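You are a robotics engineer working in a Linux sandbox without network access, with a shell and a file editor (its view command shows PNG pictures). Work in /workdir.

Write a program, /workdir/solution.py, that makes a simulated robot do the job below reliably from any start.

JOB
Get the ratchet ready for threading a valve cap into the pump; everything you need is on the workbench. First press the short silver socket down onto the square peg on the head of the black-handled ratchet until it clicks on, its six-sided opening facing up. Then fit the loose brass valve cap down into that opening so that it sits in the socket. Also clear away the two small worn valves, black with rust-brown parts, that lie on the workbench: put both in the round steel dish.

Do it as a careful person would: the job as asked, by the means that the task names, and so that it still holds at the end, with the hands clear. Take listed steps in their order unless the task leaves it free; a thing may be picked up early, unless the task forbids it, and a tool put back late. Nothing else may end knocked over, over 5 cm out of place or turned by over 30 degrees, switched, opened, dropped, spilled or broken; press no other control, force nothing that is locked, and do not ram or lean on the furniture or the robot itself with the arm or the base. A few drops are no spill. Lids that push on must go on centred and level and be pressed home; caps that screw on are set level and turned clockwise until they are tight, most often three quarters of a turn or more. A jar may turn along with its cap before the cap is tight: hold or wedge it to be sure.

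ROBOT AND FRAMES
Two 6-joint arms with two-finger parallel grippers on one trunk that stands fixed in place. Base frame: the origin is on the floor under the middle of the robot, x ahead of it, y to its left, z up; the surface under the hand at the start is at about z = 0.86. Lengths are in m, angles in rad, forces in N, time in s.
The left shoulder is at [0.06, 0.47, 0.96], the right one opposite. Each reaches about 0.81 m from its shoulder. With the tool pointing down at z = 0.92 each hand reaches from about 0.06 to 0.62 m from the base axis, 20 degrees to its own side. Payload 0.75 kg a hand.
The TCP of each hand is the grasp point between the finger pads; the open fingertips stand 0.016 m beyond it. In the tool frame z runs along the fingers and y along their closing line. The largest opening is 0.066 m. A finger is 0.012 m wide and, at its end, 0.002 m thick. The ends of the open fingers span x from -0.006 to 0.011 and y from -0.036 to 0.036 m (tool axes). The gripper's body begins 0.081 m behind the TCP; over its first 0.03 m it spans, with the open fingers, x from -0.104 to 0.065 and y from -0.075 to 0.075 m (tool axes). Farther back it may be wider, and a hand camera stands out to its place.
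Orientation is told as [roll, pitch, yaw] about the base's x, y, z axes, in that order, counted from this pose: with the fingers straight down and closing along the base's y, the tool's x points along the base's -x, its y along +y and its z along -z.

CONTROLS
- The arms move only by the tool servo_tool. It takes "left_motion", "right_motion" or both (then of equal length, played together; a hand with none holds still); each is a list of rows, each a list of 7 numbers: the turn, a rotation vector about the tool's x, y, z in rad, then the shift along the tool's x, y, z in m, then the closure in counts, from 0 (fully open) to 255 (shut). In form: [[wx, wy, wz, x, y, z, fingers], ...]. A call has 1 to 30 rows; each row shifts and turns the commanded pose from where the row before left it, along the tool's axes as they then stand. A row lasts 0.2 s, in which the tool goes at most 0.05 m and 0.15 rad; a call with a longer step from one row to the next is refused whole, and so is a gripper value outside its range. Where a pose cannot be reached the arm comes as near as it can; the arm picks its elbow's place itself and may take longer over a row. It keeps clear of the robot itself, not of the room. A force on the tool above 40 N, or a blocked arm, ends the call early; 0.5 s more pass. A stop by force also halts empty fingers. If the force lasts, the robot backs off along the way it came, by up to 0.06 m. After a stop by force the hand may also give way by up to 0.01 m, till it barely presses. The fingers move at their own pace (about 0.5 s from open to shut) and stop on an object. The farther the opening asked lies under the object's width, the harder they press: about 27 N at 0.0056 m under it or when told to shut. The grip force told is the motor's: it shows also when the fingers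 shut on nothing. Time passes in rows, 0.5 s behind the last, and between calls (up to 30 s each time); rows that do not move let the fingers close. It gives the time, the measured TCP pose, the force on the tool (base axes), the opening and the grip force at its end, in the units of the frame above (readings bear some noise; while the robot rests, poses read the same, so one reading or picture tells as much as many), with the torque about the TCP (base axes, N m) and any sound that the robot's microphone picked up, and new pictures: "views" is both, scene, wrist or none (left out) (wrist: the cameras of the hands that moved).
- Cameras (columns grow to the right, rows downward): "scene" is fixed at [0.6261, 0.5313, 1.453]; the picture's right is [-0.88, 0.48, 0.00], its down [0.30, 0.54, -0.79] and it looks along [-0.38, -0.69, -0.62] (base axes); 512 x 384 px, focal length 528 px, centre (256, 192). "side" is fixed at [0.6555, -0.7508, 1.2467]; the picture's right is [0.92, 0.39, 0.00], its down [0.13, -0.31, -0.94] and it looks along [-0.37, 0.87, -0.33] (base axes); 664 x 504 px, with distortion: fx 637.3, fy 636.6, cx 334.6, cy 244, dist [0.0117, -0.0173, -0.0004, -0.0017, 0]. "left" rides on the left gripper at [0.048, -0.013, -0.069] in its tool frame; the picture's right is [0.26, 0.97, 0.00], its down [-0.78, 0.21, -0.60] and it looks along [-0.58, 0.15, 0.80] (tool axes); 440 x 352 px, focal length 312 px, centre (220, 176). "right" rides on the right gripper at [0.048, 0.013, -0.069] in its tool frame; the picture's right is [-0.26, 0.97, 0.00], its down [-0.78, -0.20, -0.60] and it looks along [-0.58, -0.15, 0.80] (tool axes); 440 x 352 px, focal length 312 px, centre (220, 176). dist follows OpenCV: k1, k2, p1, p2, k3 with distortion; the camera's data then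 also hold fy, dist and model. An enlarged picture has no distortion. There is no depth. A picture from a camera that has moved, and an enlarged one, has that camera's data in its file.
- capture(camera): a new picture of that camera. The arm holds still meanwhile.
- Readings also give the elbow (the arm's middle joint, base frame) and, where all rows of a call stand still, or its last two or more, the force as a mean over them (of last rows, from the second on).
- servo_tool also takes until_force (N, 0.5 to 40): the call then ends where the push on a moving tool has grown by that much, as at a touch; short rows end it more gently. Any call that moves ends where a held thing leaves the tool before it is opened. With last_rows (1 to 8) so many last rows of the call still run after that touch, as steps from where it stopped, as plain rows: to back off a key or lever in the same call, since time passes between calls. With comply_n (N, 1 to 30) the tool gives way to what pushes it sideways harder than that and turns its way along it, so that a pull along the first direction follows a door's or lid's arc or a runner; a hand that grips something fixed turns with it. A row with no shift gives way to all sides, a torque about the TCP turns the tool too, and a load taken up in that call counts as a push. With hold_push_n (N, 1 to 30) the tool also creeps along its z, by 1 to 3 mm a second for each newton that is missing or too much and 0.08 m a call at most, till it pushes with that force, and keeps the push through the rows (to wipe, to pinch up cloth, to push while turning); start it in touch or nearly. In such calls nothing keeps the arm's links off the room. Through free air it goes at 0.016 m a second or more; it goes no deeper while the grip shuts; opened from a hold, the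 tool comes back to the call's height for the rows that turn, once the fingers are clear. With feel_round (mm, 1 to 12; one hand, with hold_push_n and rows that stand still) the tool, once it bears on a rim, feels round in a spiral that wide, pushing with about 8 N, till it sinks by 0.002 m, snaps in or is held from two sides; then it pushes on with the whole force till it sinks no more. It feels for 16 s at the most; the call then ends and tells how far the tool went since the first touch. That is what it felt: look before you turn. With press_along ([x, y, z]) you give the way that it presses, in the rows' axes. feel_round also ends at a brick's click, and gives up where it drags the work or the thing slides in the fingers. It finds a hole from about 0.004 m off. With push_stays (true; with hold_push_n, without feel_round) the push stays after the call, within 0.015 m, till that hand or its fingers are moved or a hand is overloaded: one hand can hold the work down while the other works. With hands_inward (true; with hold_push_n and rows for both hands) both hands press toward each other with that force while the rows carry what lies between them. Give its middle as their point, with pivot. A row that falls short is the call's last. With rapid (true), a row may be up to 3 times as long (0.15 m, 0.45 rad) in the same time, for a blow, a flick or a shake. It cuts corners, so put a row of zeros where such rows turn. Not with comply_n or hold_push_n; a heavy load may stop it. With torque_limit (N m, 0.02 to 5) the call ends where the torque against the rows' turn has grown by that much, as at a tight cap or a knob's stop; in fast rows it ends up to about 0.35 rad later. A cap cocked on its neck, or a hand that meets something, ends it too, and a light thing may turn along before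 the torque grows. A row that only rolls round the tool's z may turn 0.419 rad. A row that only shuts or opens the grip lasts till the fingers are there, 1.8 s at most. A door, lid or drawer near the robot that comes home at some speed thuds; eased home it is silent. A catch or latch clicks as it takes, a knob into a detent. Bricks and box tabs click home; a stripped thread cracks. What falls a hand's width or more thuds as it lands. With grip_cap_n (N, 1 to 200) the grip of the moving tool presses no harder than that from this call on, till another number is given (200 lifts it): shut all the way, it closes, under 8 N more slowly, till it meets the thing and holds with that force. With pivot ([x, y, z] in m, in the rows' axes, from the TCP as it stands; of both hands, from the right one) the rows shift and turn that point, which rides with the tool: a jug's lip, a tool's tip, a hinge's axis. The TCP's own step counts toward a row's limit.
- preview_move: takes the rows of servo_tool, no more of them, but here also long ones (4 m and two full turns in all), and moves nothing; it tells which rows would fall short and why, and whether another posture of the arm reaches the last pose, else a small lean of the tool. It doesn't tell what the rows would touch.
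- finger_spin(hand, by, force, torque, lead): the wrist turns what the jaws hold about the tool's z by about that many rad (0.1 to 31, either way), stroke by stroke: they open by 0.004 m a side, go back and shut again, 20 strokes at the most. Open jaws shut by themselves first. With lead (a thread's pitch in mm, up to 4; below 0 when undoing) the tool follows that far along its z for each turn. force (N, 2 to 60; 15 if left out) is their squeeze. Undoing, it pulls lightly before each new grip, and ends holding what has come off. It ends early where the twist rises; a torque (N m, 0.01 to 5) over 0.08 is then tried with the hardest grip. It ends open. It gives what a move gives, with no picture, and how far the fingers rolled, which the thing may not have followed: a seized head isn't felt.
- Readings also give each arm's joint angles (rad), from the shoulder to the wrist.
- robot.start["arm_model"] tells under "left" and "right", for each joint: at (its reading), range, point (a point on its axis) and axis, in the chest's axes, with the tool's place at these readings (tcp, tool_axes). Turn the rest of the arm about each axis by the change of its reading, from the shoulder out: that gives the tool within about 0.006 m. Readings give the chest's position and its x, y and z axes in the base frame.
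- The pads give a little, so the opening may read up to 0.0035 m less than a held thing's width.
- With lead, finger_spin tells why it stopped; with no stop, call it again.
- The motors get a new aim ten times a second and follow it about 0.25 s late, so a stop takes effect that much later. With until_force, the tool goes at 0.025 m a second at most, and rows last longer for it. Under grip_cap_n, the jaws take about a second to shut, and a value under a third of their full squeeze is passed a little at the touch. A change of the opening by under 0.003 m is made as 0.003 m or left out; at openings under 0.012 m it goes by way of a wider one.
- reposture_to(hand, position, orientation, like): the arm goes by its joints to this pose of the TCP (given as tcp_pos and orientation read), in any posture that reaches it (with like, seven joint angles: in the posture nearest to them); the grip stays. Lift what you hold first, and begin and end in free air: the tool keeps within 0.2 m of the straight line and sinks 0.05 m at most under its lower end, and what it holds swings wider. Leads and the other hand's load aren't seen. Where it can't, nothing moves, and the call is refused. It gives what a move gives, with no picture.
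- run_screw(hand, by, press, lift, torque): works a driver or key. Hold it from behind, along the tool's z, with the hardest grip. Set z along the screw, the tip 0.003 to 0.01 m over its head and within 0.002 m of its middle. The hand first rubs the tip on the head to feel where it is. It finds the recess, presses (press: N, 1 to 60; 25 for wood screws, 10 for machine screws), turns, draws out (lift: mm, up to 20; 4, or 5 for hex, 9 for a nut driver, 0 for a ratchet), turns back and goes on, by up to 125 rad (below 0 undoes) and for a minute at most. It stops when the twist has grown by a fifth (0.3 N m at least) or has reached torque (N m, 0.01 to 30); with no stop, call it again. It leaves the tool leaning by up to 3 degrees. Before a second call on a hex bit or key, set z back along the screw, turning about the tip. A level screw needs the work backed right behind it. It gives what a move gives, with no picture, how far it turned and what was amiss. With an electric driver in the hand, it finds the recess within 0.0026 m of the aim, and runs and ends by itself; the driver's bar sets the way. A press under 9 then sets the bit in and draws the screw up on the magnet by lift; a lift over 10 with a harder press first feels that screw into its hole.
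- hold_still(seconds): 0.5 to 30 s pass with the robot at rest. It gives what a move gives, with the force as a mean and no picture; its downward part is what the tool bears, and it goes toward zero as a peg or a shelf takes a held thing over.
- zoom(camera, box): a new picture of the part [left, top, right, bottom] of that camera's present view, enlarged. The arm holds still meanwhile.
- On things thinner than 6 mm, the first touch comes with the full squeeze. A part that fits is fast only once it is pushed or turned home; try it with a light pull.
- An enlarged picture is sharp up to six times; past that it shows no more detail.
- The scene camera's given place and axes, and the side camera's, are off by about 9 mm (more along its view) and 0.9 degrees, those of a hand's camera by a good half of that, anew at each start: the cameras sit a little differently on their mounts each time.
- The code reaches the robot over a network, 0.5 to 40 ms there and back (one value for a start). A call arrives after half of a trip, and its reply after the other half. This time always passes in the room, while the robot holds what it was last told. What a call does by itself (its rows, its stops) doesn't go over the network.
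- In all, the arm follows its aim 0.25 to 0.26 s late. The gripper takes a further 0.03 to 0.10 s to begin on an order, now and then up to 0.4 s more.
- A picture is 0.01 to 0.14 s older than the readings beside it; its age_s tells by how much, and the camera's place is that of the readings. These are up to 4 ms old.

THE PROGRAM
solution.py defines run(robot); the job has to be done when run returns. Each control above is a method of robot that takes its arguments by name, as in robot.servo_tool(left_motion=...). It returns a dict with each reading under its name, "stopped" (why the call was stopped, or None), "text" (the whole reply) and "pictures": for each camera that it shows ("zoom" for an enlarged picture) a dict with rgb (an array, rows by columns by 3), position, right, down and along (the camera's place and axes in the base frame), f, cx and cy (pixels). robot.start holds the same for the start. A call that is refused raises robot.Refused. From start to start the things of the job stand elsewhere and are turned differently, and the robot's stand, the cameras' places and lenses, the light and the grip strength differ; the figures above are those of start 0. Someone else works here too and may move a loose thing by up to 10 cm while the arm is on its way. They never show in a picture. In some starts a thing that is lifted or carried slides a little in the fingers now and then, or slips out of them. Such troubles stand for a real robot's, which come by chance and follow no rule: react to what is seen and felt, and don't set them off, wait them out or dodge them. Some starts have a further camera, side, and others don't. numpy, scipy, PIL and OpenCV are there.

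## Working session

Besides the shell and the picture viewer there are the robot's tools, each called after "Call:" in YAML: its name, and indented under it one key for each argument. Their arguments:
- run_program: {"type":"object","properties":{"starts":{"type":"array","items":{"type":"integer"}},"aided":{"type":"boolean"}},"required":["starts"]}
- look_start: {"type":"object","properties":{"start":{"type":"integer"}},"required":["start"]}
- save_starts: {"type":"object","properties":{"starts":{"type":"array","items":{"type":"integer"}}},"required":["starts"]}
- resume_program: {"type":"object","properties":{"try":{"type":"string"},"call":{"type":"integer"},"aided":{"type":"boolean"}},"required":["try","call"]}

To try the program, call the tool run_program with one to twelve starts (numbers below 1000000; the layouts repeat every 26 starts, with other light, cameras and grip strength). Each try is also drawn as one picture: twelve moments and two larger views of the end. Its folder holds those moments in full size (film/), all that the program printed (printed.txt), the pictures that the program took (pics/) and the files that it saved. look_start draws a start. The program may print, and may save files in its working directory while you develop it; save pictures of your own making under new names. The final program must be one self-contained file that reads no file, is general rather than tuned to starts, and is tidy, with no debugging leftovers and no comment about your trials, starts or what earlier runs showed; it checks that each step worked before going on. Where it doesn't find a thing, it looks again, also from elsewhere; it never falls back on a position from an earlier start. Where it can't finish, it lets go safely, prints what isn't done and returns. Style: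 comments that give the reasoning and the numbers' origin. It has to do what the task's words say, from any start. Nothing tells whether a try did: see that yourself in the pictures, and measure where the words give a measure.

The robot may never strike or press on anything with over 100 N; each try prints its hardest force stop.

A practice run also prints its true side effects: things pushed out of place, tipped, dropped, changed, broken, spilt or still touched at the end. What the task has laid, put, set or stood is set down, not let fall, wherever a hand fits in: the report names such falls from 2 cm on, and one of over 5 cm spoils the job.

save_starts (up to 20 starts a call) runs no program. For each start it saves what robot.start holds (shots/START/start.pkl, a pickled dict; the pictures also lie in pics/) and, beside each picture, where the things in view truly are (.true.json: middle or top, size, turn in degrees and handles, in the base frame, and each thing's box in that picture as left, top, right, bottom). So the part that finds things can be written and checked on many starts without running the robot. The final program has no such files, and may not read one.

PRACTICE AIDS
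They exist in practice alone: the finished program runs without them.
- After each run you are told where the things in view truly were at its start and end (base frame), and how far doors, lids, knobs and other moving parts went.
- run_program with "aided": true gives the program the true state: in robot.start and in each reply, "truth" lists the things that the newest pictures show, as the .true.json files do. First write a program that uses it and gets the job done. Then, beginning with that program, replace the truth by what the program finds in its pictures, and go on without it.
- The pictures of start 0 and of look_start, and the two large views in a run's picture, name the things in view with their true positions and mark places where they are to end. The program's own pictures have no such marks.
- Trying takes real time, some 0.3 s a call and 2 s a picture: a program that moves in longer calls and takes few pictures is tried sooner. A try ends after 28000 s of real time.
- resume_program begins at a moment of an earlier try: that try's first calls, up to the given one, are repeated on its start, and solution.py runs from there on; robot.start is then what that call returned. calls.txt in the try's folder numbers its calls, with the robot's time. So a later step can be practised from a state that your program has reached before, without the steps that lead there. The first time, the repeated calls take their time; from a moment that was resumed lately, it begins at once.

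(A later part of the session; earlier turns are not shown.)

View /workdir/m.png

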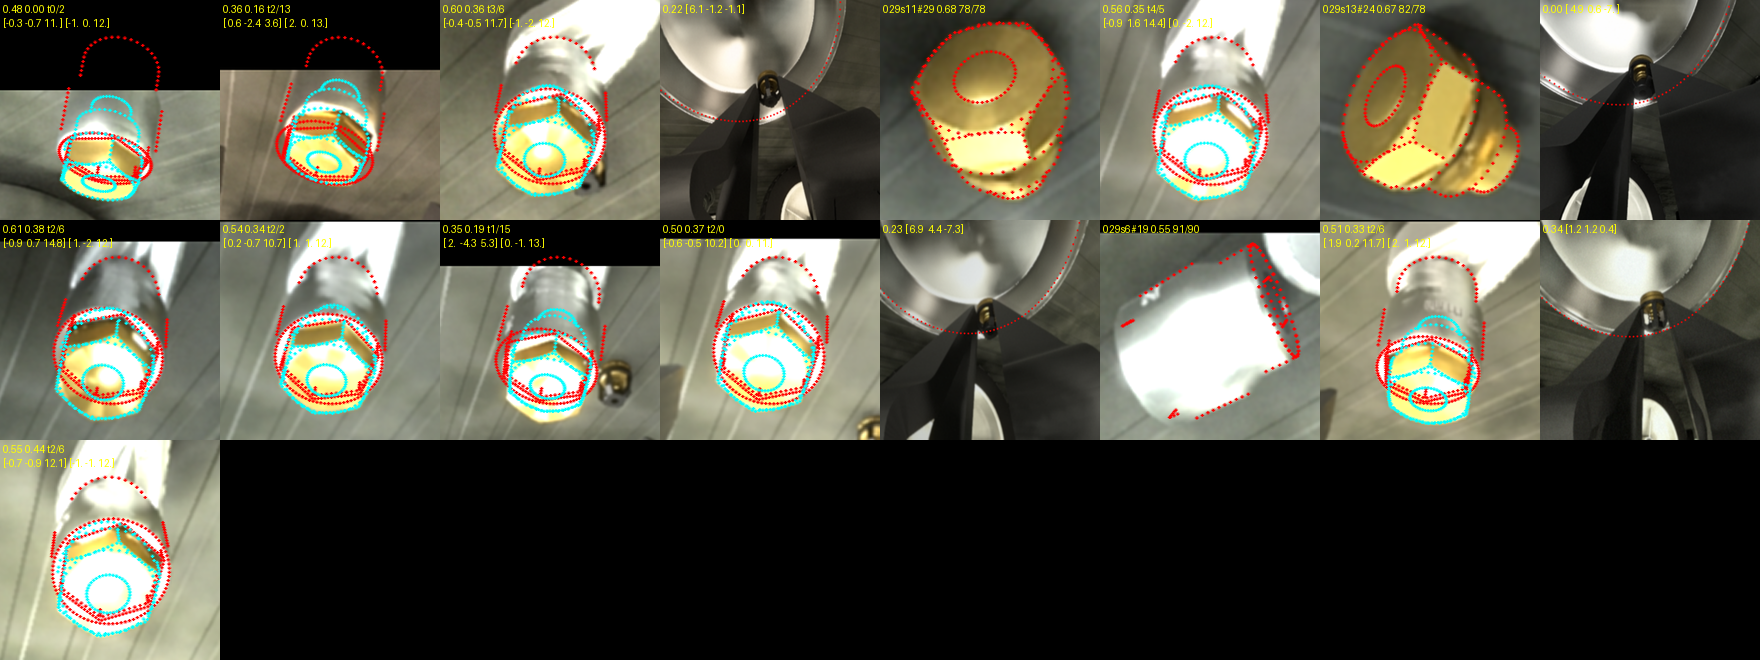

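```bash
cd /workdir && ls && cat mk.sh && cat p0_head.py p1_arm.py
```

```text
a.txt
b.txt
c.txt
d0_log.py
d1_aided.py
lay.py
m.png
m2.png
m_cap.png
m_cap_h.png
m_hand0.png
m_scene0.png
m_scene1.png
m_socket.png
m_socket_h.png
m_valve.png
mk.sh
mounts.pkl
old
p0_head.py
p1_arm.py
p2_plan.py
p3_fit.py
p4_see.py
pics
runs
sh.py
shots
sockfits.pkl
solution.py
sp.py
start0
t_a.py
t_cov.py
t_e.py
t_f0.py
t_f1.py
t_h.py
t_id.py
t_p.py
t_p2.py
t_plan.py
t_r.py
t_s.py
t_sv.py
t_sv2.py
t_tune.py
tools.py
vt.py
#!/bin/bash
cat "$@" > solution.py
"""Press the socket onto the ratchet, seat the valve cap in it, put the two worn valves in the dish.

Lengths are in m and angles in rad; places are in the base frame unless a name says otherwise.
"""
from dataclasses import dataclass, field, replace
from functools import cached_property, lru_cache, partial

import cv2
import numpy as np

BENCH = 0.86                    # height of the bench top, from the job sheet
UP = np.array([0.0, 0.0, 1.0])
FINGERS_DOWN = np.diag([-1.0, 1.0, -1.0])   # the tool's axes at orientation [0, 0, 0]
FULL_OPENING = 0.066
FINGERTIP = 0.016               # the fingertips' place along the tool's z


class Setback(Exception):
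    """A step did not come off; the job looks again and goes on from what it sees."""


def turn(vector):
    """The rotation matrix of a rotation vector."""
    return cv2.Rodrigues(np.asarray(vector, float))[0]


def turn_vector(matrix):
    """The rotation vector of a rotation matrix."""
    sine = np.array([matrix[2, 1] - matrix[1, 2], matrix[0, 2] - matrix[2, 0], matrix[1, 0] - matrix[0, 1]]) / 2
    size, cosine = np.linalg.norm(sine), (np.trace(matrix) - 1) / 2
    if cosine < -0.99:          # near a half turn the sine no longer gives the axis
        return cv2.Rodrigues(matrix)[0].ravel()
    return sine * np.arctan2(size, cosine) / max(size, 1e-12)


def hand_axes(yaw, lean):
    """Tool axes with the camera looking toward yaw and the fingers leaning that way from the vertical."""
    return turn([0, 0, yaw]) @ turn([0, -lean, 0]) @ FINGERS_DOWN


def heading(yaw):
    return np.stack([np.cos(yaw), np.sin(yaw), np.zeros_like(yaw)], -1)


def bearing(vector):
    return np.arctan2(vector[1], vector[0])


def nearest(angle, reference, period):
    """Of the angles that equal this one up to the period, the one nearest to the reference."""
    return reference + (angle - reference + period / 2) % period - period / 2


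def angle_between(a, b):
    return float(np.arccos(np.clip(a @ b, -1, 1)))


def span(a, b):
    """The distance between two places, seen from above."""
    return float(np.hypot(a[0] - b[0], a[1] - b[1]))


# ---------------------------------------------------------------- arms

class Arm:
    """One arm, moved so that its soft joints end where they are wanted.

    Each joint stops short of its command, by an amount that depends on the way it last moved (friction) and on
    its load. The commands therefore carry an offset for each joint; the offsets are learned as the arm works.
    """

    JOINTS = [0, 1, 3, 4, 5, 6]                         # the third of the seven readings is a fixed joint
    SIDE = np.array([1, 1, 1, 1, -1, 1.0])              # the way each joint makes a fine approach
    RUN_UP = np.array([5, 10, 12, 8, 22, 8]) * 1e-3     # a little more than each joint's slack
    WRIST_TO_TCP = 0.2

    def __init__(self, robot, name):
        self.robot, self.name = robot, name
        self.mirror = -1 if name == "left" else 1       # the sense of the first and last joint
        model = robot.start["arm_model"][name]
        chest, axes = np.array(robot.start["chest position"]), np.array(robot.start["chest axes"])
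        self.home = np.array(model["at"])[self.JOINTS]
        self.ranges = np.array(model["range"])[self.JOINTS]
        self.pivots = np.array(model["point"])[self.JOINTS] @ axes + chest
        self.hinges = np.array(model["axis"])[self.JOINTS] @ axes
        self.hinges /= np.linalg.norm(self.hinges, axis=1)[:, None]
        self.home_tcp = np.array(model["tcp"]) @ axes + chest
        self.home_axes = turn(turn_vector((np.array(model["tool_axes"]) @ axes).T))
        self.shoulder = self.pivots[1]
        self.lag = np.array([3, 9, 8, 4, -7, 2]) * 1e-3  # command less reading after a move toward SIDE
        self.closure = 0.0
        self.clicked = False                            # set when the microphone hears something snap home
        self.read(robot.start)
        self.command = self.tcp, self.axes
        self.restart_path()

    def read(self, reply):
        self.force = np.array(reply[self.name + "_contact_force"])
        self.clicked |= "snap" in reply["text"]
        self.tcp = np.array(reply[self.name + "_tcp_pos"])
        roll, pitch, yaw = reply[self.name + "_orientation"]
        self.axes = turn([0, 0, yaw]) @ turn([0, pitch, 0]) @ turn([roll, 0, 0]) @ FINGERS_DOWN
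        self.opening = reply[self.name + "_opening"]
        self.q = self.inverse(self.tcp, self.axes, np.array(reply[self.name + "_joint angles"])[self.JOINTS])

    def forward(self, q):
        """The TCP, the tool's axes and the Jacobian at these joint angles."""
        rotation, shift, hinges, pivots = np.eye(3), np.zeros(3), [], []
        for hinge, pivot, angle in zip(self.hinges, self.pivots, q - self.home):
            hinges.append(rotation @ hinge)
            pivots.append(rotation @ pivot + shift)
            rotation = rotation @ turn(hinge * angle)
            shift = pivots[-1] - rotation @ pivot
        tcp, hinges = rotation @ self.home_tcp + shift, np.array(hinges)
        return tcp, rotation @ self.home_axes, np.vstack([np.cross(hinges, tcp - np.array(pivots)).T, hinges.T])

    def inverse(self, tcp, axes, q):
        """The joint angles for a pose, by damped Newton steps from q."""
        for _ in range(30):
            at, turned, jacobian = self.forward(q)
            error = np.r_[tcp - at, turn_vector(axes @ turned.T)]
            if np.abs(error).max() < 1e-6:
                break
            step = np.linalg.solve(jacobian.T @ jacobian + 1e-6 * np.eye(6), jacobian.T @ error)
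            q = q + step * min(1, 0.3 / np.abs(step).max())
        return q

    def stretch(self, tcp, axes):
        """How far the wrist is from the shoulder at this pose; upper arm and forearm make 0.606 together."""
        return np.linalg.norm(tcp - self.WRIST_TO_TCP * axes[:, 2] - self.shoulder)

    def posture(self, tcp, axes):
        """The elbow-up joint angles for a pose, or None if it is near a joint's end or a straight wrist."""
        if not 0.22 < self.stretch(tcp, axes) < 0.585:
            return None
        out = bearing(tcp - self.WRIST_TO_TCP * axes[:, 2] - self.shoulder)
        roll = out - nearest(bearing(axes[:, 1]) - np.pi / 2, out, 2 * np.pi)
        q = self.inverse(tcp, axes, np.array([self.mirror * out, 0.3, 1.1, 0, 1.0, self.mirror * roll]))
        inside = np.all(q > self.ranges[:, 0] + 0.08) and np.all(q < self.ranges[:, 1] - 0.08)
        reached = np.linalg.norm(self.forward(q)[0] - tcp) < 1e-4
        return q if inside and reached and q[4] > 0.25 and abs(q[3]) < 1.6 else None

    def back_lag(self, q):
        """The offsets after a move against SIDE: friction reverses, and at the shoulder it grows with the reach."""
        tcp, axes, _ = self.forward(q)
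        reach = span(tcp - self.WRIST_TO_TCP * axes[:, 2], self.shoulder)
        return self.lag - self.SIDE * np.array([7, 8 + 70 * reach, 15, 7, 14, 7]) * 1e-3

    def restart_path(self):
        """Let the next path begin where the arm is, without whatever push it has on."""
        self.wanted = self.q
        ends = self.lag, self.back_lag(self.q)
        self.offset = np.clip(self.commanded_joints() - self.q, np.minimum(*ends), np.maximum(*ends))

    def commanded_joints(self):
        return self.inverse(*self.command, self.q)

    def play(self, aims):
        """Command these joint angles one after the other, as rows within the limits of a row and of a call."""
        rows, poses = [], []
        tcp, axes = self.command
        for aim in aims:
            to_tcp, to_axes, _ = self.forward(aim)
            shift, spin = to_tcp - tcp, turn_vector(axes.T @ to_axes)
            parts = 1 + int(max(np.linalg.norm(shift) / 0.048, np.linalg.norm(spin) / 0.145))
            for _ in range(parts):
                rows.append([*(spin / parts).tolist(), *(axes.T @ shift / parts).tolist(), self.closure])
                tcp, axes = tcp + shift / parts, axes @ turn(spin / parts)
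                poses.append((tcp, axes))
        for first in range(0, len(rows), 30):
            self.command = poses[first:first + 30][-1]
            self.send(rows[first:first + 30])

    def send(self, rows):
        reply = self.robot.servo_tool(**{self.name + "_motion": rows})
        self.read(reply)
        if reply["stopped"]:
            self.command = self.tcp, self.axes          # a stop makes the measured pose the commanded one
            self.restart_path()
            raise Setback(reply["stopped"])

    def aims_along(self, postures):
        """The commands that take the joints through these postures; a joint that reverses takes up its slack first."""
        aims = []
        for q in postures:
            way = (q - self.wanted) * self.SIDE
            offset = np.where(way > 0.0007, self.lag, np.where(way < -0.0007, self.back_lag(q), self.offset))
            if np.abs(offset - self.offset).max() > 0.004:
                aims.append(self.wanted + offset)
            self.wanted, self.offset = q, offset
            aims.append(q + offset)
        return aims

    def postures_along(self, poses):
        postures = [self.wanted]
        for tcp, axes in poses:
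            postures.append(self.inverse(tcp, axes, postures[-1]))
        return postures[1:]

    def follow(self, poses):
        """Go through these closely spaced poses, to a millimetre or two."""
        self.play(self.aims_along(self.postures_along(poses)))

    def shift(self, vector, step=0.02):
        """Go straight by this vector from where the tool is, at one step a row."""
        self.restart_path()
        parts = int(np.ceil(np.linalg.norm(vector) / step))
        self.follow([(self.tcp + np.array(vector) * (k + 1) / parts, self.axes) for k in range(parts)])

    def travel(self, tcp, axes, height, step=0.035):
        """Go up to the height, across, and down to the pose.

        The way across is straight; the tool turns on it as it would with all joints moving evenly, which keeps
        the wrist off its ends.
        """
        if self.tcp[2] < height - 0.004:
            self.shift((height - self.tcp[2]) * UP, min(step, 0.02))
        over = np.r_[tcp[:2], max(height, tcp[2])]
        goal = self.posture(tcp, axes)
        if goal is None:
            raise Setback("a pose is out of reach")
        self.restart_path()
        start, goal = self.q, self.inverse(over, axes, goal)
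        parts = 1 + int(max(np.linalg.norm(over - self.tcp) / step, np.abs(goal - start).max() / 0.12))
        postures = []
        for part in np.arange(1, parts + 1) / parts:
            q = start + part * (goal - start)
            postures.append(self.inverse(self.tcp + part * (over - self.tcp), self.forward(q)[1], q))
        self.play(self.aims_along(postures))
        if over[2] > tcp[2] + 0.002:
            self.shift(tcp - self.tcp)

    def place(self, tcp, axes, tolerance=0.001, tries=3):
        """Settle on a nearby pose: every joint comes up to it from its SIDE, where its lag is repeatable."""
        for _ in range(tries):
            q = self.inverse(tcp, axes, self.q)
            self.restart_path()
            back = self.aims_along([q - self.SIDE * self.RUN_UP])[-1]
            self.play([back, back, q + self.lag - self.SIDE * self.RUN_UP / 2, q + self.lag])
            self.lag += 0.7 * (self.commanded_joints() - self.q - self.lag)
            if np.linalg.norm((self.tcp - tcp) * [1, 1, 0.5]) < tolerance:
                break
        self.restart_path()

    def fingers(self, opening):
        self.closure = float(np.clip(255 * (1 - opening / FULL_OPENING), 0, 255))
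        self.send([[0, 0, 0, 0, 0, 0, self.closure]])
```

```bash
cd /workdir && cat p2_plan.py p3_fit.py
```

```text
# ---------------------------------------------------------------- things and room for the hand

@dataclass
class Kind:
    profile: list       # radius and height of the corners of its outline from the side, from the foot up
    width: float        # between the fingers
    grip: float         # how far from its foot the middle of the fingers' hold belongs
    period: float       # the turn about its axis after which it looks the same
    lying_tilt: float   # of its axis from the vertical when it rests on its side
    glint: float        # how high over the bench its brightest part is

    @property
    def height(self):
        return self.profile[-1][1]


# Sizes as measured in the hand cameras' pictures. The cap is held by its hexagon alone, which stays above the socket.
KINDS = {
    "socket": Kind([(0.012, 0), (0.015, 0.012), (0.015, 0.032)], 0.029, 0.020, np.pi / 3, np.pi / 2, 0.027),
    "cap": Kind([(0.0063, 0), (0.0099, 0.007), (0.012, 0.016), (0.012, 0.025)], 0.022, 0.0235, np.pi / 3, 1.36, 0.015),
    "valve": Kind([(0.0077, 0), (0.0077, 0.0145), (0.0048, 0.018)], 0.014, 0.012, np.pi / 2, np.pi / 2, 0.008),
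}
DISH_RADIUS, DISH_HEIGHT, DISH_FLOOR = 0.075, 0.042, 0.014
PEG_TOP, PEG_LENGTH = 0.0325, 0.0105    # the peg's top is measured from the bench
RATCHET_LENGTH = 0.225                  # from the peg to the end of the handle
SOCKET_DEPTH = 0.0175                   # of its six-sided opening
HOLD = np.array([0.0, 0.0, 0.010])      # the middle of the fingers' hold, in the tool frame


@dataclass(eq=False)
class Thing:
    """A thing's pose. Its z runs from its foot to its top; its x points to a corner, or along the ratchet's handle."""
    kind: str
    foot: np.ndarray        # the middle of its lower end; of ratchet and peg, the bench under the peg
    axes: np.ndarray = field(default_factory=lambda: np.eye(3))
    score: float = 0.0      # how well the picture agrees with it, from 0 to 1

    @property
    def axis(self):
        return self.axes[:, 2]

    @property
    def yaw(self):
        return bearing(self.axes[:, 0])

    @property
    def tilt(self):
        return angle_between(self.axis, UP)

    @property
    def middle(self):
        return self.at(KINDS[self.kind].height / 2) if self.kind in KINDS else self.foot

    def at(self, height):
        return self.foot + height * self.axis

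    def moved(self, rotation, shift):
        return replace(self, foot=rotation @ self.foot + shift, axes=rotation @ self.axes)

    def hull(self):
        ring = heading(np.arange(12) * np.pi / 6)
        return np.vstack([radius * ring + z * UP for radius, z in KINDS[self.kind].profile]) @ self.axes.T + self.foot

    def resting(self, place):
        """The thing as it is turned, with its middle over the place and its lowest point at that height."""
        return self.moved(np.eye(3), place - np.r_[self.middle[:2], self.hull()[:, 2].min()])

    def hold(self):
        """Where to take it. Upside down it is taken by the end that is up; the fingertips stay off the bench."""
        point = self.at(KINDS[self.kind].grip if self.tilt < 2.3 else KINDS[self.kind].height / 3)
        return np.r_[point[:2], max(point[2], self.hull()[:, 2].min() + 0.011)]

    def extent(self, points):
        """How far each point is from the thing as seen from above, and the height of the thing's top."""
        if self.kind == "dish":
            rim = np.hypot(*(points - self.foot)[:, :2].T) - DISH_RADIUS
            return np.maximum(rim, -rim - 0.012), BENCH + DISH_HEIGHT
        if self.kind == "ratchet":
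            spine, radius, top = RATCHET_LENGTH * heading(self.yaw), 0.016, BENCH + PEG_TOP
        else:
            kind = KINDS[self.kind]
            spine, radius, top = kind.height * self.axis, max(kind.profile)[0], self.hull()[:, 2].max()
        flat, spine = (points - self.foot)[:, :2], spine[:2]
        along = np.clip(flat @ spine / (spine @ spine + 1e-12), 0, 1)
        return np.hypot(*(flat - along[:, None] * spine).T) - radius, top


def likeliest(things):
    return max(things, key=lambda thing: thing.score, default=None)


def lattice(xs, ys, zs):
    """Points about a centimetre apart through a box."""
    ticks = [np.linspace(low, high, 2 + int((high - low) / 0.014)) for low, high in (xs, ys, zs)]
    return np.stack(np.meshgrid(*ticks), -1).reshape(-1, 3)


# The job sheet gives the body's outline; the pictures show it to be a cross of the fingers' rail and two mounts.
HAND_BODY = np.vstack([lattice((-0.03, 0.03), (-0.075, 0.075), (-0.115, -0.081)),
                       lattice((-0.104, -0.03), (-0.037, 0.037), (-0.125, -0.081)),
                       lattice((0.03, 0.065), (-0.035, 0.035), (-0.115, -0.065))])


def finger_point(opening, side, back, edge, outer=False):
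    """A point in the tool frame, so far back from a fingertip, on the finger's edge toward (1) or off (-1) the camera.

    A finger is a wedge; its slopes were measured in the pictures.
    """
    thickness = 0.0017 + 0.34 * back if outer else 0.0
    return np.array([edge * (0.005 + back * (0.2 if edge > 0 else 0.35)),
                     side * (opening / 2 + 0.0967 * back + thickness), FINGERTIP - back])


@lru_cache
def finger_points(opening, side, length):
    return np.array([finger_point(opening, side, back, edge, outer)
                     for back in np.linspace(0, length, 8) for edge in (-1, 1) for outer in (False, True)])


def hand_points(opening):
    """Points that outline the hand, in the tool frame."""
    return np.vstack([HAND_BODY, finger_points(opening, -1, 0.07), finger_points(opening, 1, 0.07)])


def washer_front(y):
    """The x up to which there is room: the washer stands at the back of the bench, its wheel ahead on the right."""
    return np.where(y < 0.03, 0.505, 0.555)


def crowding(tcp, axes, opening, others):
    """The cost of the hand's coming close to other things, the bench or the washer at this pose."""
    points = hand_points(opening) @ axes.T + tcp
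    gaps = [points[:len(HAND_BODY), 2].min() - BENCH]
    for thing in others:
        aside, top = thing.extent(points)
        gaps.append(np.maximum(aside, points[:, 2] - top).min())
    # Where the hand has a thing to fetch, there is room at least to a little behind that thing.
    hold = tcp + axes @ HOLD
    washer = (points[:, 0] - np.maximum(washer_front(points[:, 1]), hold[0] + 0.025)).max()
    # A gap of 15 mm covers the errors of the looks and of the arm; a narrower one costs ever more.
    return sum((max(0.0, 0.015 - gap) / 0.006) ** 2 for gap in gaps) + (max(0.0, washer) / 0.008) ** 2


@dataclass
class Way:
    """A pose for a hand, and how awkward it is."""
    hand: "Hand"
    tcp: np.ndarray
    axes: np.ndarray
    cost: float


def way_at(hand, tcp, axes, opening, others):
    """The pose with its cost, or None if it is out of reach."""
    twist = nearest(bearing(axes[:, 1]) - np.pi / 2 - bearing(tcp - hand.shoulder), 0, 2 * np.pi)
    if abs(twist) > 2.6 or hand.posture(tcp, axes) is None:
        return None
    # Best are a slight lean, a hand in line with its arm, and an arm that is not stretched out.
    cost = (((lean_of(axes) - 0.26) / 0.5) ** 2 + twist ** 2 + (max(0.0, hand.stretch(tcp, axes) - 0.54) / 0.03) ** 2
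            + crowding(tcp, axes, opening, others))
    return Way(hand, tcp, axes, cost)


def lean_of(axes):
    """The lean of hand_axes that these tool axes have."""
    return np.arctan2(-axes[2, 0], -axes[2, 2])


YAWS = np.radians(np.arange(-180, 180, 15))
LEANS = np.radians([5, 15, 22, 30, 38, 46])
BACK_LEANS = np.radians([-10, -20, -28, -34, -39])      # farther back, the gripper's body would meet the bench


def ways_to(hands, place, yaws, leans, opening, others, spot=HOLD):
    """The ways in which these hands can bring a spot of the tool frame to a place, the best first."""
    poses = [hand_axes(yaw, lean) for yaw in yaws for lean in leans]
    ways = [way_at(hand, place - axes @ spot, axes, opening, others) for hand in hands for axes in poses]
    return sorted(filter(None, ways), key=lambda way: way.cost)


# ---------------------------------------------------------------- fitting outlines to pictures

class View:
    """A picture with its camera's place; blocked marks the pixels that show something in the way."""

    def __init__(self, picture, rotation, shift):
        """The rotation and shift take the camera from where the picture says it is to where it is taken to be."""
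        self.eye = rotation @ picture["position"] + shift
        self.axes = np.array([picture["right"], picture["down"], picture["along"]]) @ rotation.T
        self.focal = picture["f"]
        self.centre = np.array([picture["cx"], picture["cy"]]) - 0.5    # as an index into the array
        self.rgb = cv2.GaussianBlur(picture["rgb"].astype(np.float32), (0, 0), 0.8)
        self.blocked = np.zeros(self.rgb.shape[:2], np.uint8)

    def depth(self, points):
        return (points - self.eye) @ self.axes[2]

    def pixels(self, points):
        seen = (points - self.eye) @ self.axes.T
        return self.centre + self.focal * seen[..., :2] / np.maximum(seen[..., 2:], 1e-3)

    def shows(self, pixels, margin=2):
        height, width = self.blocked.shape
        column, row = np.moveaxis(np.round(pixels).astype(int), -1, 0)
        inside = (column >= margin) & (column < width - margin) & (row >= margin) & (row < height - margin)
        return inside & (self.blocked[row.clip(0, height - 1), column.clip(0, width - 1)] == 0)

    def block(self, points):
        """Mark what lies behind the convex body with these corners."""
        hull = cv2.convexHull(np.round(self.pixels(points)).clip(-9999, 9999).astype(np.int32))
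        cv2.fillConvexPoly(self.blocked, hull, 1)

    @cached_property
    def edge_map(self):
        """For each pixel cos and sin of twice its edge's direction, fading out where the edge is faint.

        Contrast is taken as a ratio, so that exposure does not matter, and its sign is dropped, since shiny metal
        may be lighter or darker than what is behind it.
        """
        level = np.log(self.rgb + 10)
        across, down = cv2.Sobel(level, -1, 1, 0, scale=1 / 8), cv2.Sobel(level, -1, 0, 1, scale=1 / 8)
        xx, yy, xy = (across ** 2).mean(2), (down ** 2).mean(2), (across * down).mean(2)
        doubled = np.dstack([xx - yy, 2 * xy]) / (xx + yy + FAINT_EDGE ** 2)[..., None]
        return cv2.GaussianBlur(doubled * (self.blocked == 0)[..., None], (0, 0), 1.5)

    def edges_near(self, pixels, normals, reach):
        """For each pixel the offset along its normal to the likeliest edge, and that edge's strength from 0 to 1."""
        steps = np.arange(-reach - 1.5, reach + 1.6, 0.5)
        line = pixels[:, None] + steps[:, None] * normals[:, None]
        along = (normals[:, ::-1] * [1, -1])[:, None]
        profile = sum(sample(self.rgb, line + side * along) for side in (-1, 0, 1)) / 3
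        slope = np.sqrt(((profile[:, 2:] - profile[:, :-2]) ** 2).mean(2))
        before, here, after = slope[:, :-2], slope[:, 1:-1], slope[:, 2:]
        contrast = here / (profile[:, 2:-2].mean(2) + 10)
        strength = contrast / (contrast + FAINT_EDGE) * ((here >= before) & (here > after))
        offset = steps[2:-2] + 0.25 * (after - before) / np.maximum(2 * here - before - after, 1e-6)
        best = np.arange(len(pixels)), np.argmax(strength * np.exp(-(steps[2:-2] / reach) ** 2), axis=1)
        return offset[best].clip(-reach - 1, reach + 1), strength[best]


FAINT_EDGE = 0.04       # relative change in brightness per pixel; the mat's stripes and the grain stay under it


def sample(image, pixels):
    pixels = pixels.astype(np.float32)
    return cv2.remap(image, pixels[..., 0], pixels[..., 1], cv2.INTER_LINEAR, borderMode=cv2.BORDER_REPLICATE)


class Shape:
    """The edges of a thing in its own frame: z along its axis, x toward a corner, the origin at its foot."""

    SPACING = 0.0015

    def __init__(self):
        self.rows = []      # point, tangent, outward directions of the two faces that meet there, 1 if smoothly
        self.cores = []     # radius, lower and upper z of the cylinders that hide edges behind them

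    def line(self, start, end, face, other_face, smooth=False, spacing=SPACING):
        start, end = np.asarray(start, float), np.asarray(end, float)
        length = np.linalg.norm(end - start)
        count = max(1, round(length / spacing))
        for part in (np.arange(count) + 0.5) / count:
            self.rows.append(np.r_[start + part * (end - start), (end - start) / length, face, other_face, smooth])
        return self

    @staticmethod
    def corners(radius, z, sides):
        """The corners of a polygon, or of a circle if sides is 0; a square has its faces toward x and y."""
        count = sides or 40
        angles = (np.arange(count + 1) + (0.5 if sides == 4 else 0)) * 2 * np.pi / count
        return np.c_[radius * np.cos(angles), radius * np.sin(angles), np.full(count + 1, z)]

    def marking(self, radius, z, sides=0, face=UP, spacing=SPACING):
        """A rim or opening in an end face, seen whenever that face is."""
        ring = self.corners(radius, z, sides)
        for start, end in zip(ring, ring[1:]):
            self.line(start, end, face, face, spacing=spacing)
        return self

    def body(self, radius, low, high, sides=0, lower_rim=False):
        """A prism or a cylinder."""
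        lower, upper = self.corners(radius, low, sides), self.corners(radius, high, sides)
        faces = np.cross(lower[1:] - lower[:-1], UP)
        for k, face in enumerate(faces):
            self.line(lower[k], upper[k], face, faces[k - 1], smooth=not sides)
            if lower_rim:
                self.line(lower[k], lower[k + 1], face, -UP)
        self.cores.append((0.96 * radius * np.cos(np.pi / len(faces)), low + 0.0002, high - 0.0002))
        return self

    @cached_property
    def table(self):
        return np.array(self.rows)

    def outline(self, view, axes, foot):
        """The edge points that face the camera at this pose, their pixels and their normals in the picture."""
        eye = axes.T @ (view.eye - foot)
        sight = eye - self.table[:, :3]
        first, second = (sight * self.table[:, 6:9]).sum(1) > 0, (sight * self.table[:, 9:12]).sum(1) > 0
        rows = self.table[np.where(self.table[:, 12] > 0, first != second, first | second)]
        sight = eye - rows[:, :3]
        clear = np.ones(len(rows), bool)
        for radius, low, high in self.cores:
            # The stretch of the line of sight between the core's two heights, and its nearest point to the axis.
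            ends = np.sort((np.array([low, high]) - rows[:, 2:3]) / (sight[:, 2:] + 1e-12), axis=1).clip(0, 1)
            nearest_part = -(rows[:, :2] * sight[:, :2]).sum(1) / ((sight[:, :2] ** 2).sum(1) + 1e-12)
            passing = rows[:, :2] + nearest_part.clip(*ends.T)[:, None] * sight[:, :2]
            clear &= (ends[:, 0] == ends[:, 1]) | (np.hypot(*passing.T) > radius)
        points = rows[clear, :3] @ axes.T + foot
        pixels = view.pixels(points)
        along = view.pixels(points + 1e-4 * rows[clear, 3:6] @ axes.T) - pixels
        return points, pixels, along[:, ::-1] * [1, -1] / (np.linalg.norm(along, axis=1)[:, None] + 1e-12)


def refine(view, shape, fit, expected, slack, reaches=(5, 4, 3, 2, 2, 1.5)):
    """Draw a pose onto the nearest edges, by reweighted least squares.

    The pose is tied to the expected one: slack gives how far it may be off, along and then about the base's axes.
    """
    axes, foot = fit.axes, fit.foot
    for step, reach in enumerate((*reaches, 2)):
        points, pixels, normals = shape.outline(view, axes, foot)
        shown = view.shows(pixels)
        if shown.sum() < 0.3 * len(shown) or not shown.any():
            return replace(fit, score=0.0)
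        points, pixels, normals = points[shown], pixels[shown], normals[shown]
        offset, strength = view.edges_near(pixels, normals, reach)
        if step == len(reaches):
            # A little of the outline may be hidden at no cost; beyond that, what is not seen counts against it.
            score = (strength * np.exp(-offset ** 2 / 2)).sum() / max(len(offset), 0.8 * len(shown))
            return Thing(fit.kind, foot, axes, float(score))
        across = np.c_[normals, -((pixels - view.centre) * normals).sum(1) / view.focal] @ view.axes
        across *= (view.focal / view.depth(points))[:, None]
        jacobian = np.c_[across, np.cross(points - foot, across)]
        # Neighbouring points err together, so all of them count as much as 40 points good to a pixel.
        weight = strength ** 2 / (1 + (2 * offset / reach) ** 2) ** 2 * 40 / len(offset)
        drift = np.r_[foot - expected.foot, turn_vector(axes @ expected.axes.T)]
        tie = 1 / np.square(slack)
        change = np.linalg.solve(jacobian.T @ (weight[:, None] * jacobian) + np.diag(tie),
                                 jacobian.T @ (weight * offset) - tie * drift)
        foot, axes = foot + change[:3], turn(change[3:]) @ axes


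def search(view, shape, guesses, radius, slack, plane=UP):
    """The best fit of a shape within the radius of any of the guessed poses.

    Each guess's outline is slid across the picture, as if the thing moved in the plane with the given normal; the
    best few places are then refined.
    """
    tops = []
    for guess in guesses:
        points, pixels, normals = shape.outline(view, guess.axes, guess.foot)
        middle = points.mean(0)
        if view.depth(middle) < 0.04:
            continue
        reach = 2 * int(radius * view.focal / view.depth(middle) / 2 + 1)
        slides = np.stack(np.meshgrid(*[np.arange(-reach, reach + 1, 2)] * 2), -1).reshape(-1, 2)
        doubled = np.c_[normals[:, 0] ** 2 - normals[:, 1] ** 2, 2 * normals[:, 0] * normals[:, 1]]
        places = (pixels[:, None] + slides).astype(np.float32)
        found = cv2.remap(view.edge_map, places[..., 0], places[..., 1], cv2.INTER_NEAREST)
        agreement = np.einsum("psk,pk->s", found, doubled.astype(np.float32)) / len(points)
        ray = np.r_[(view.pixels(middle) + slides[agreement.argmax()] - view.centre) / view.focal, 1] @ view.axes
        moved = view.eye + ray * ((middle - view.eye) @ plane) / (ray @ plane) - middle
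        if np.linalg.norm(moved) < 3 * radius:
            tops.append(replace(guess, foot=guess.foot + moved, score=agreement.max()))
    tops.sort(key=lambda top: -top.score)
    fits = [refine(view, shape, top, top, slack) for top in tops[:6]]
    return likeliest(fits) or replace(guesses[0], score=0.0)
```

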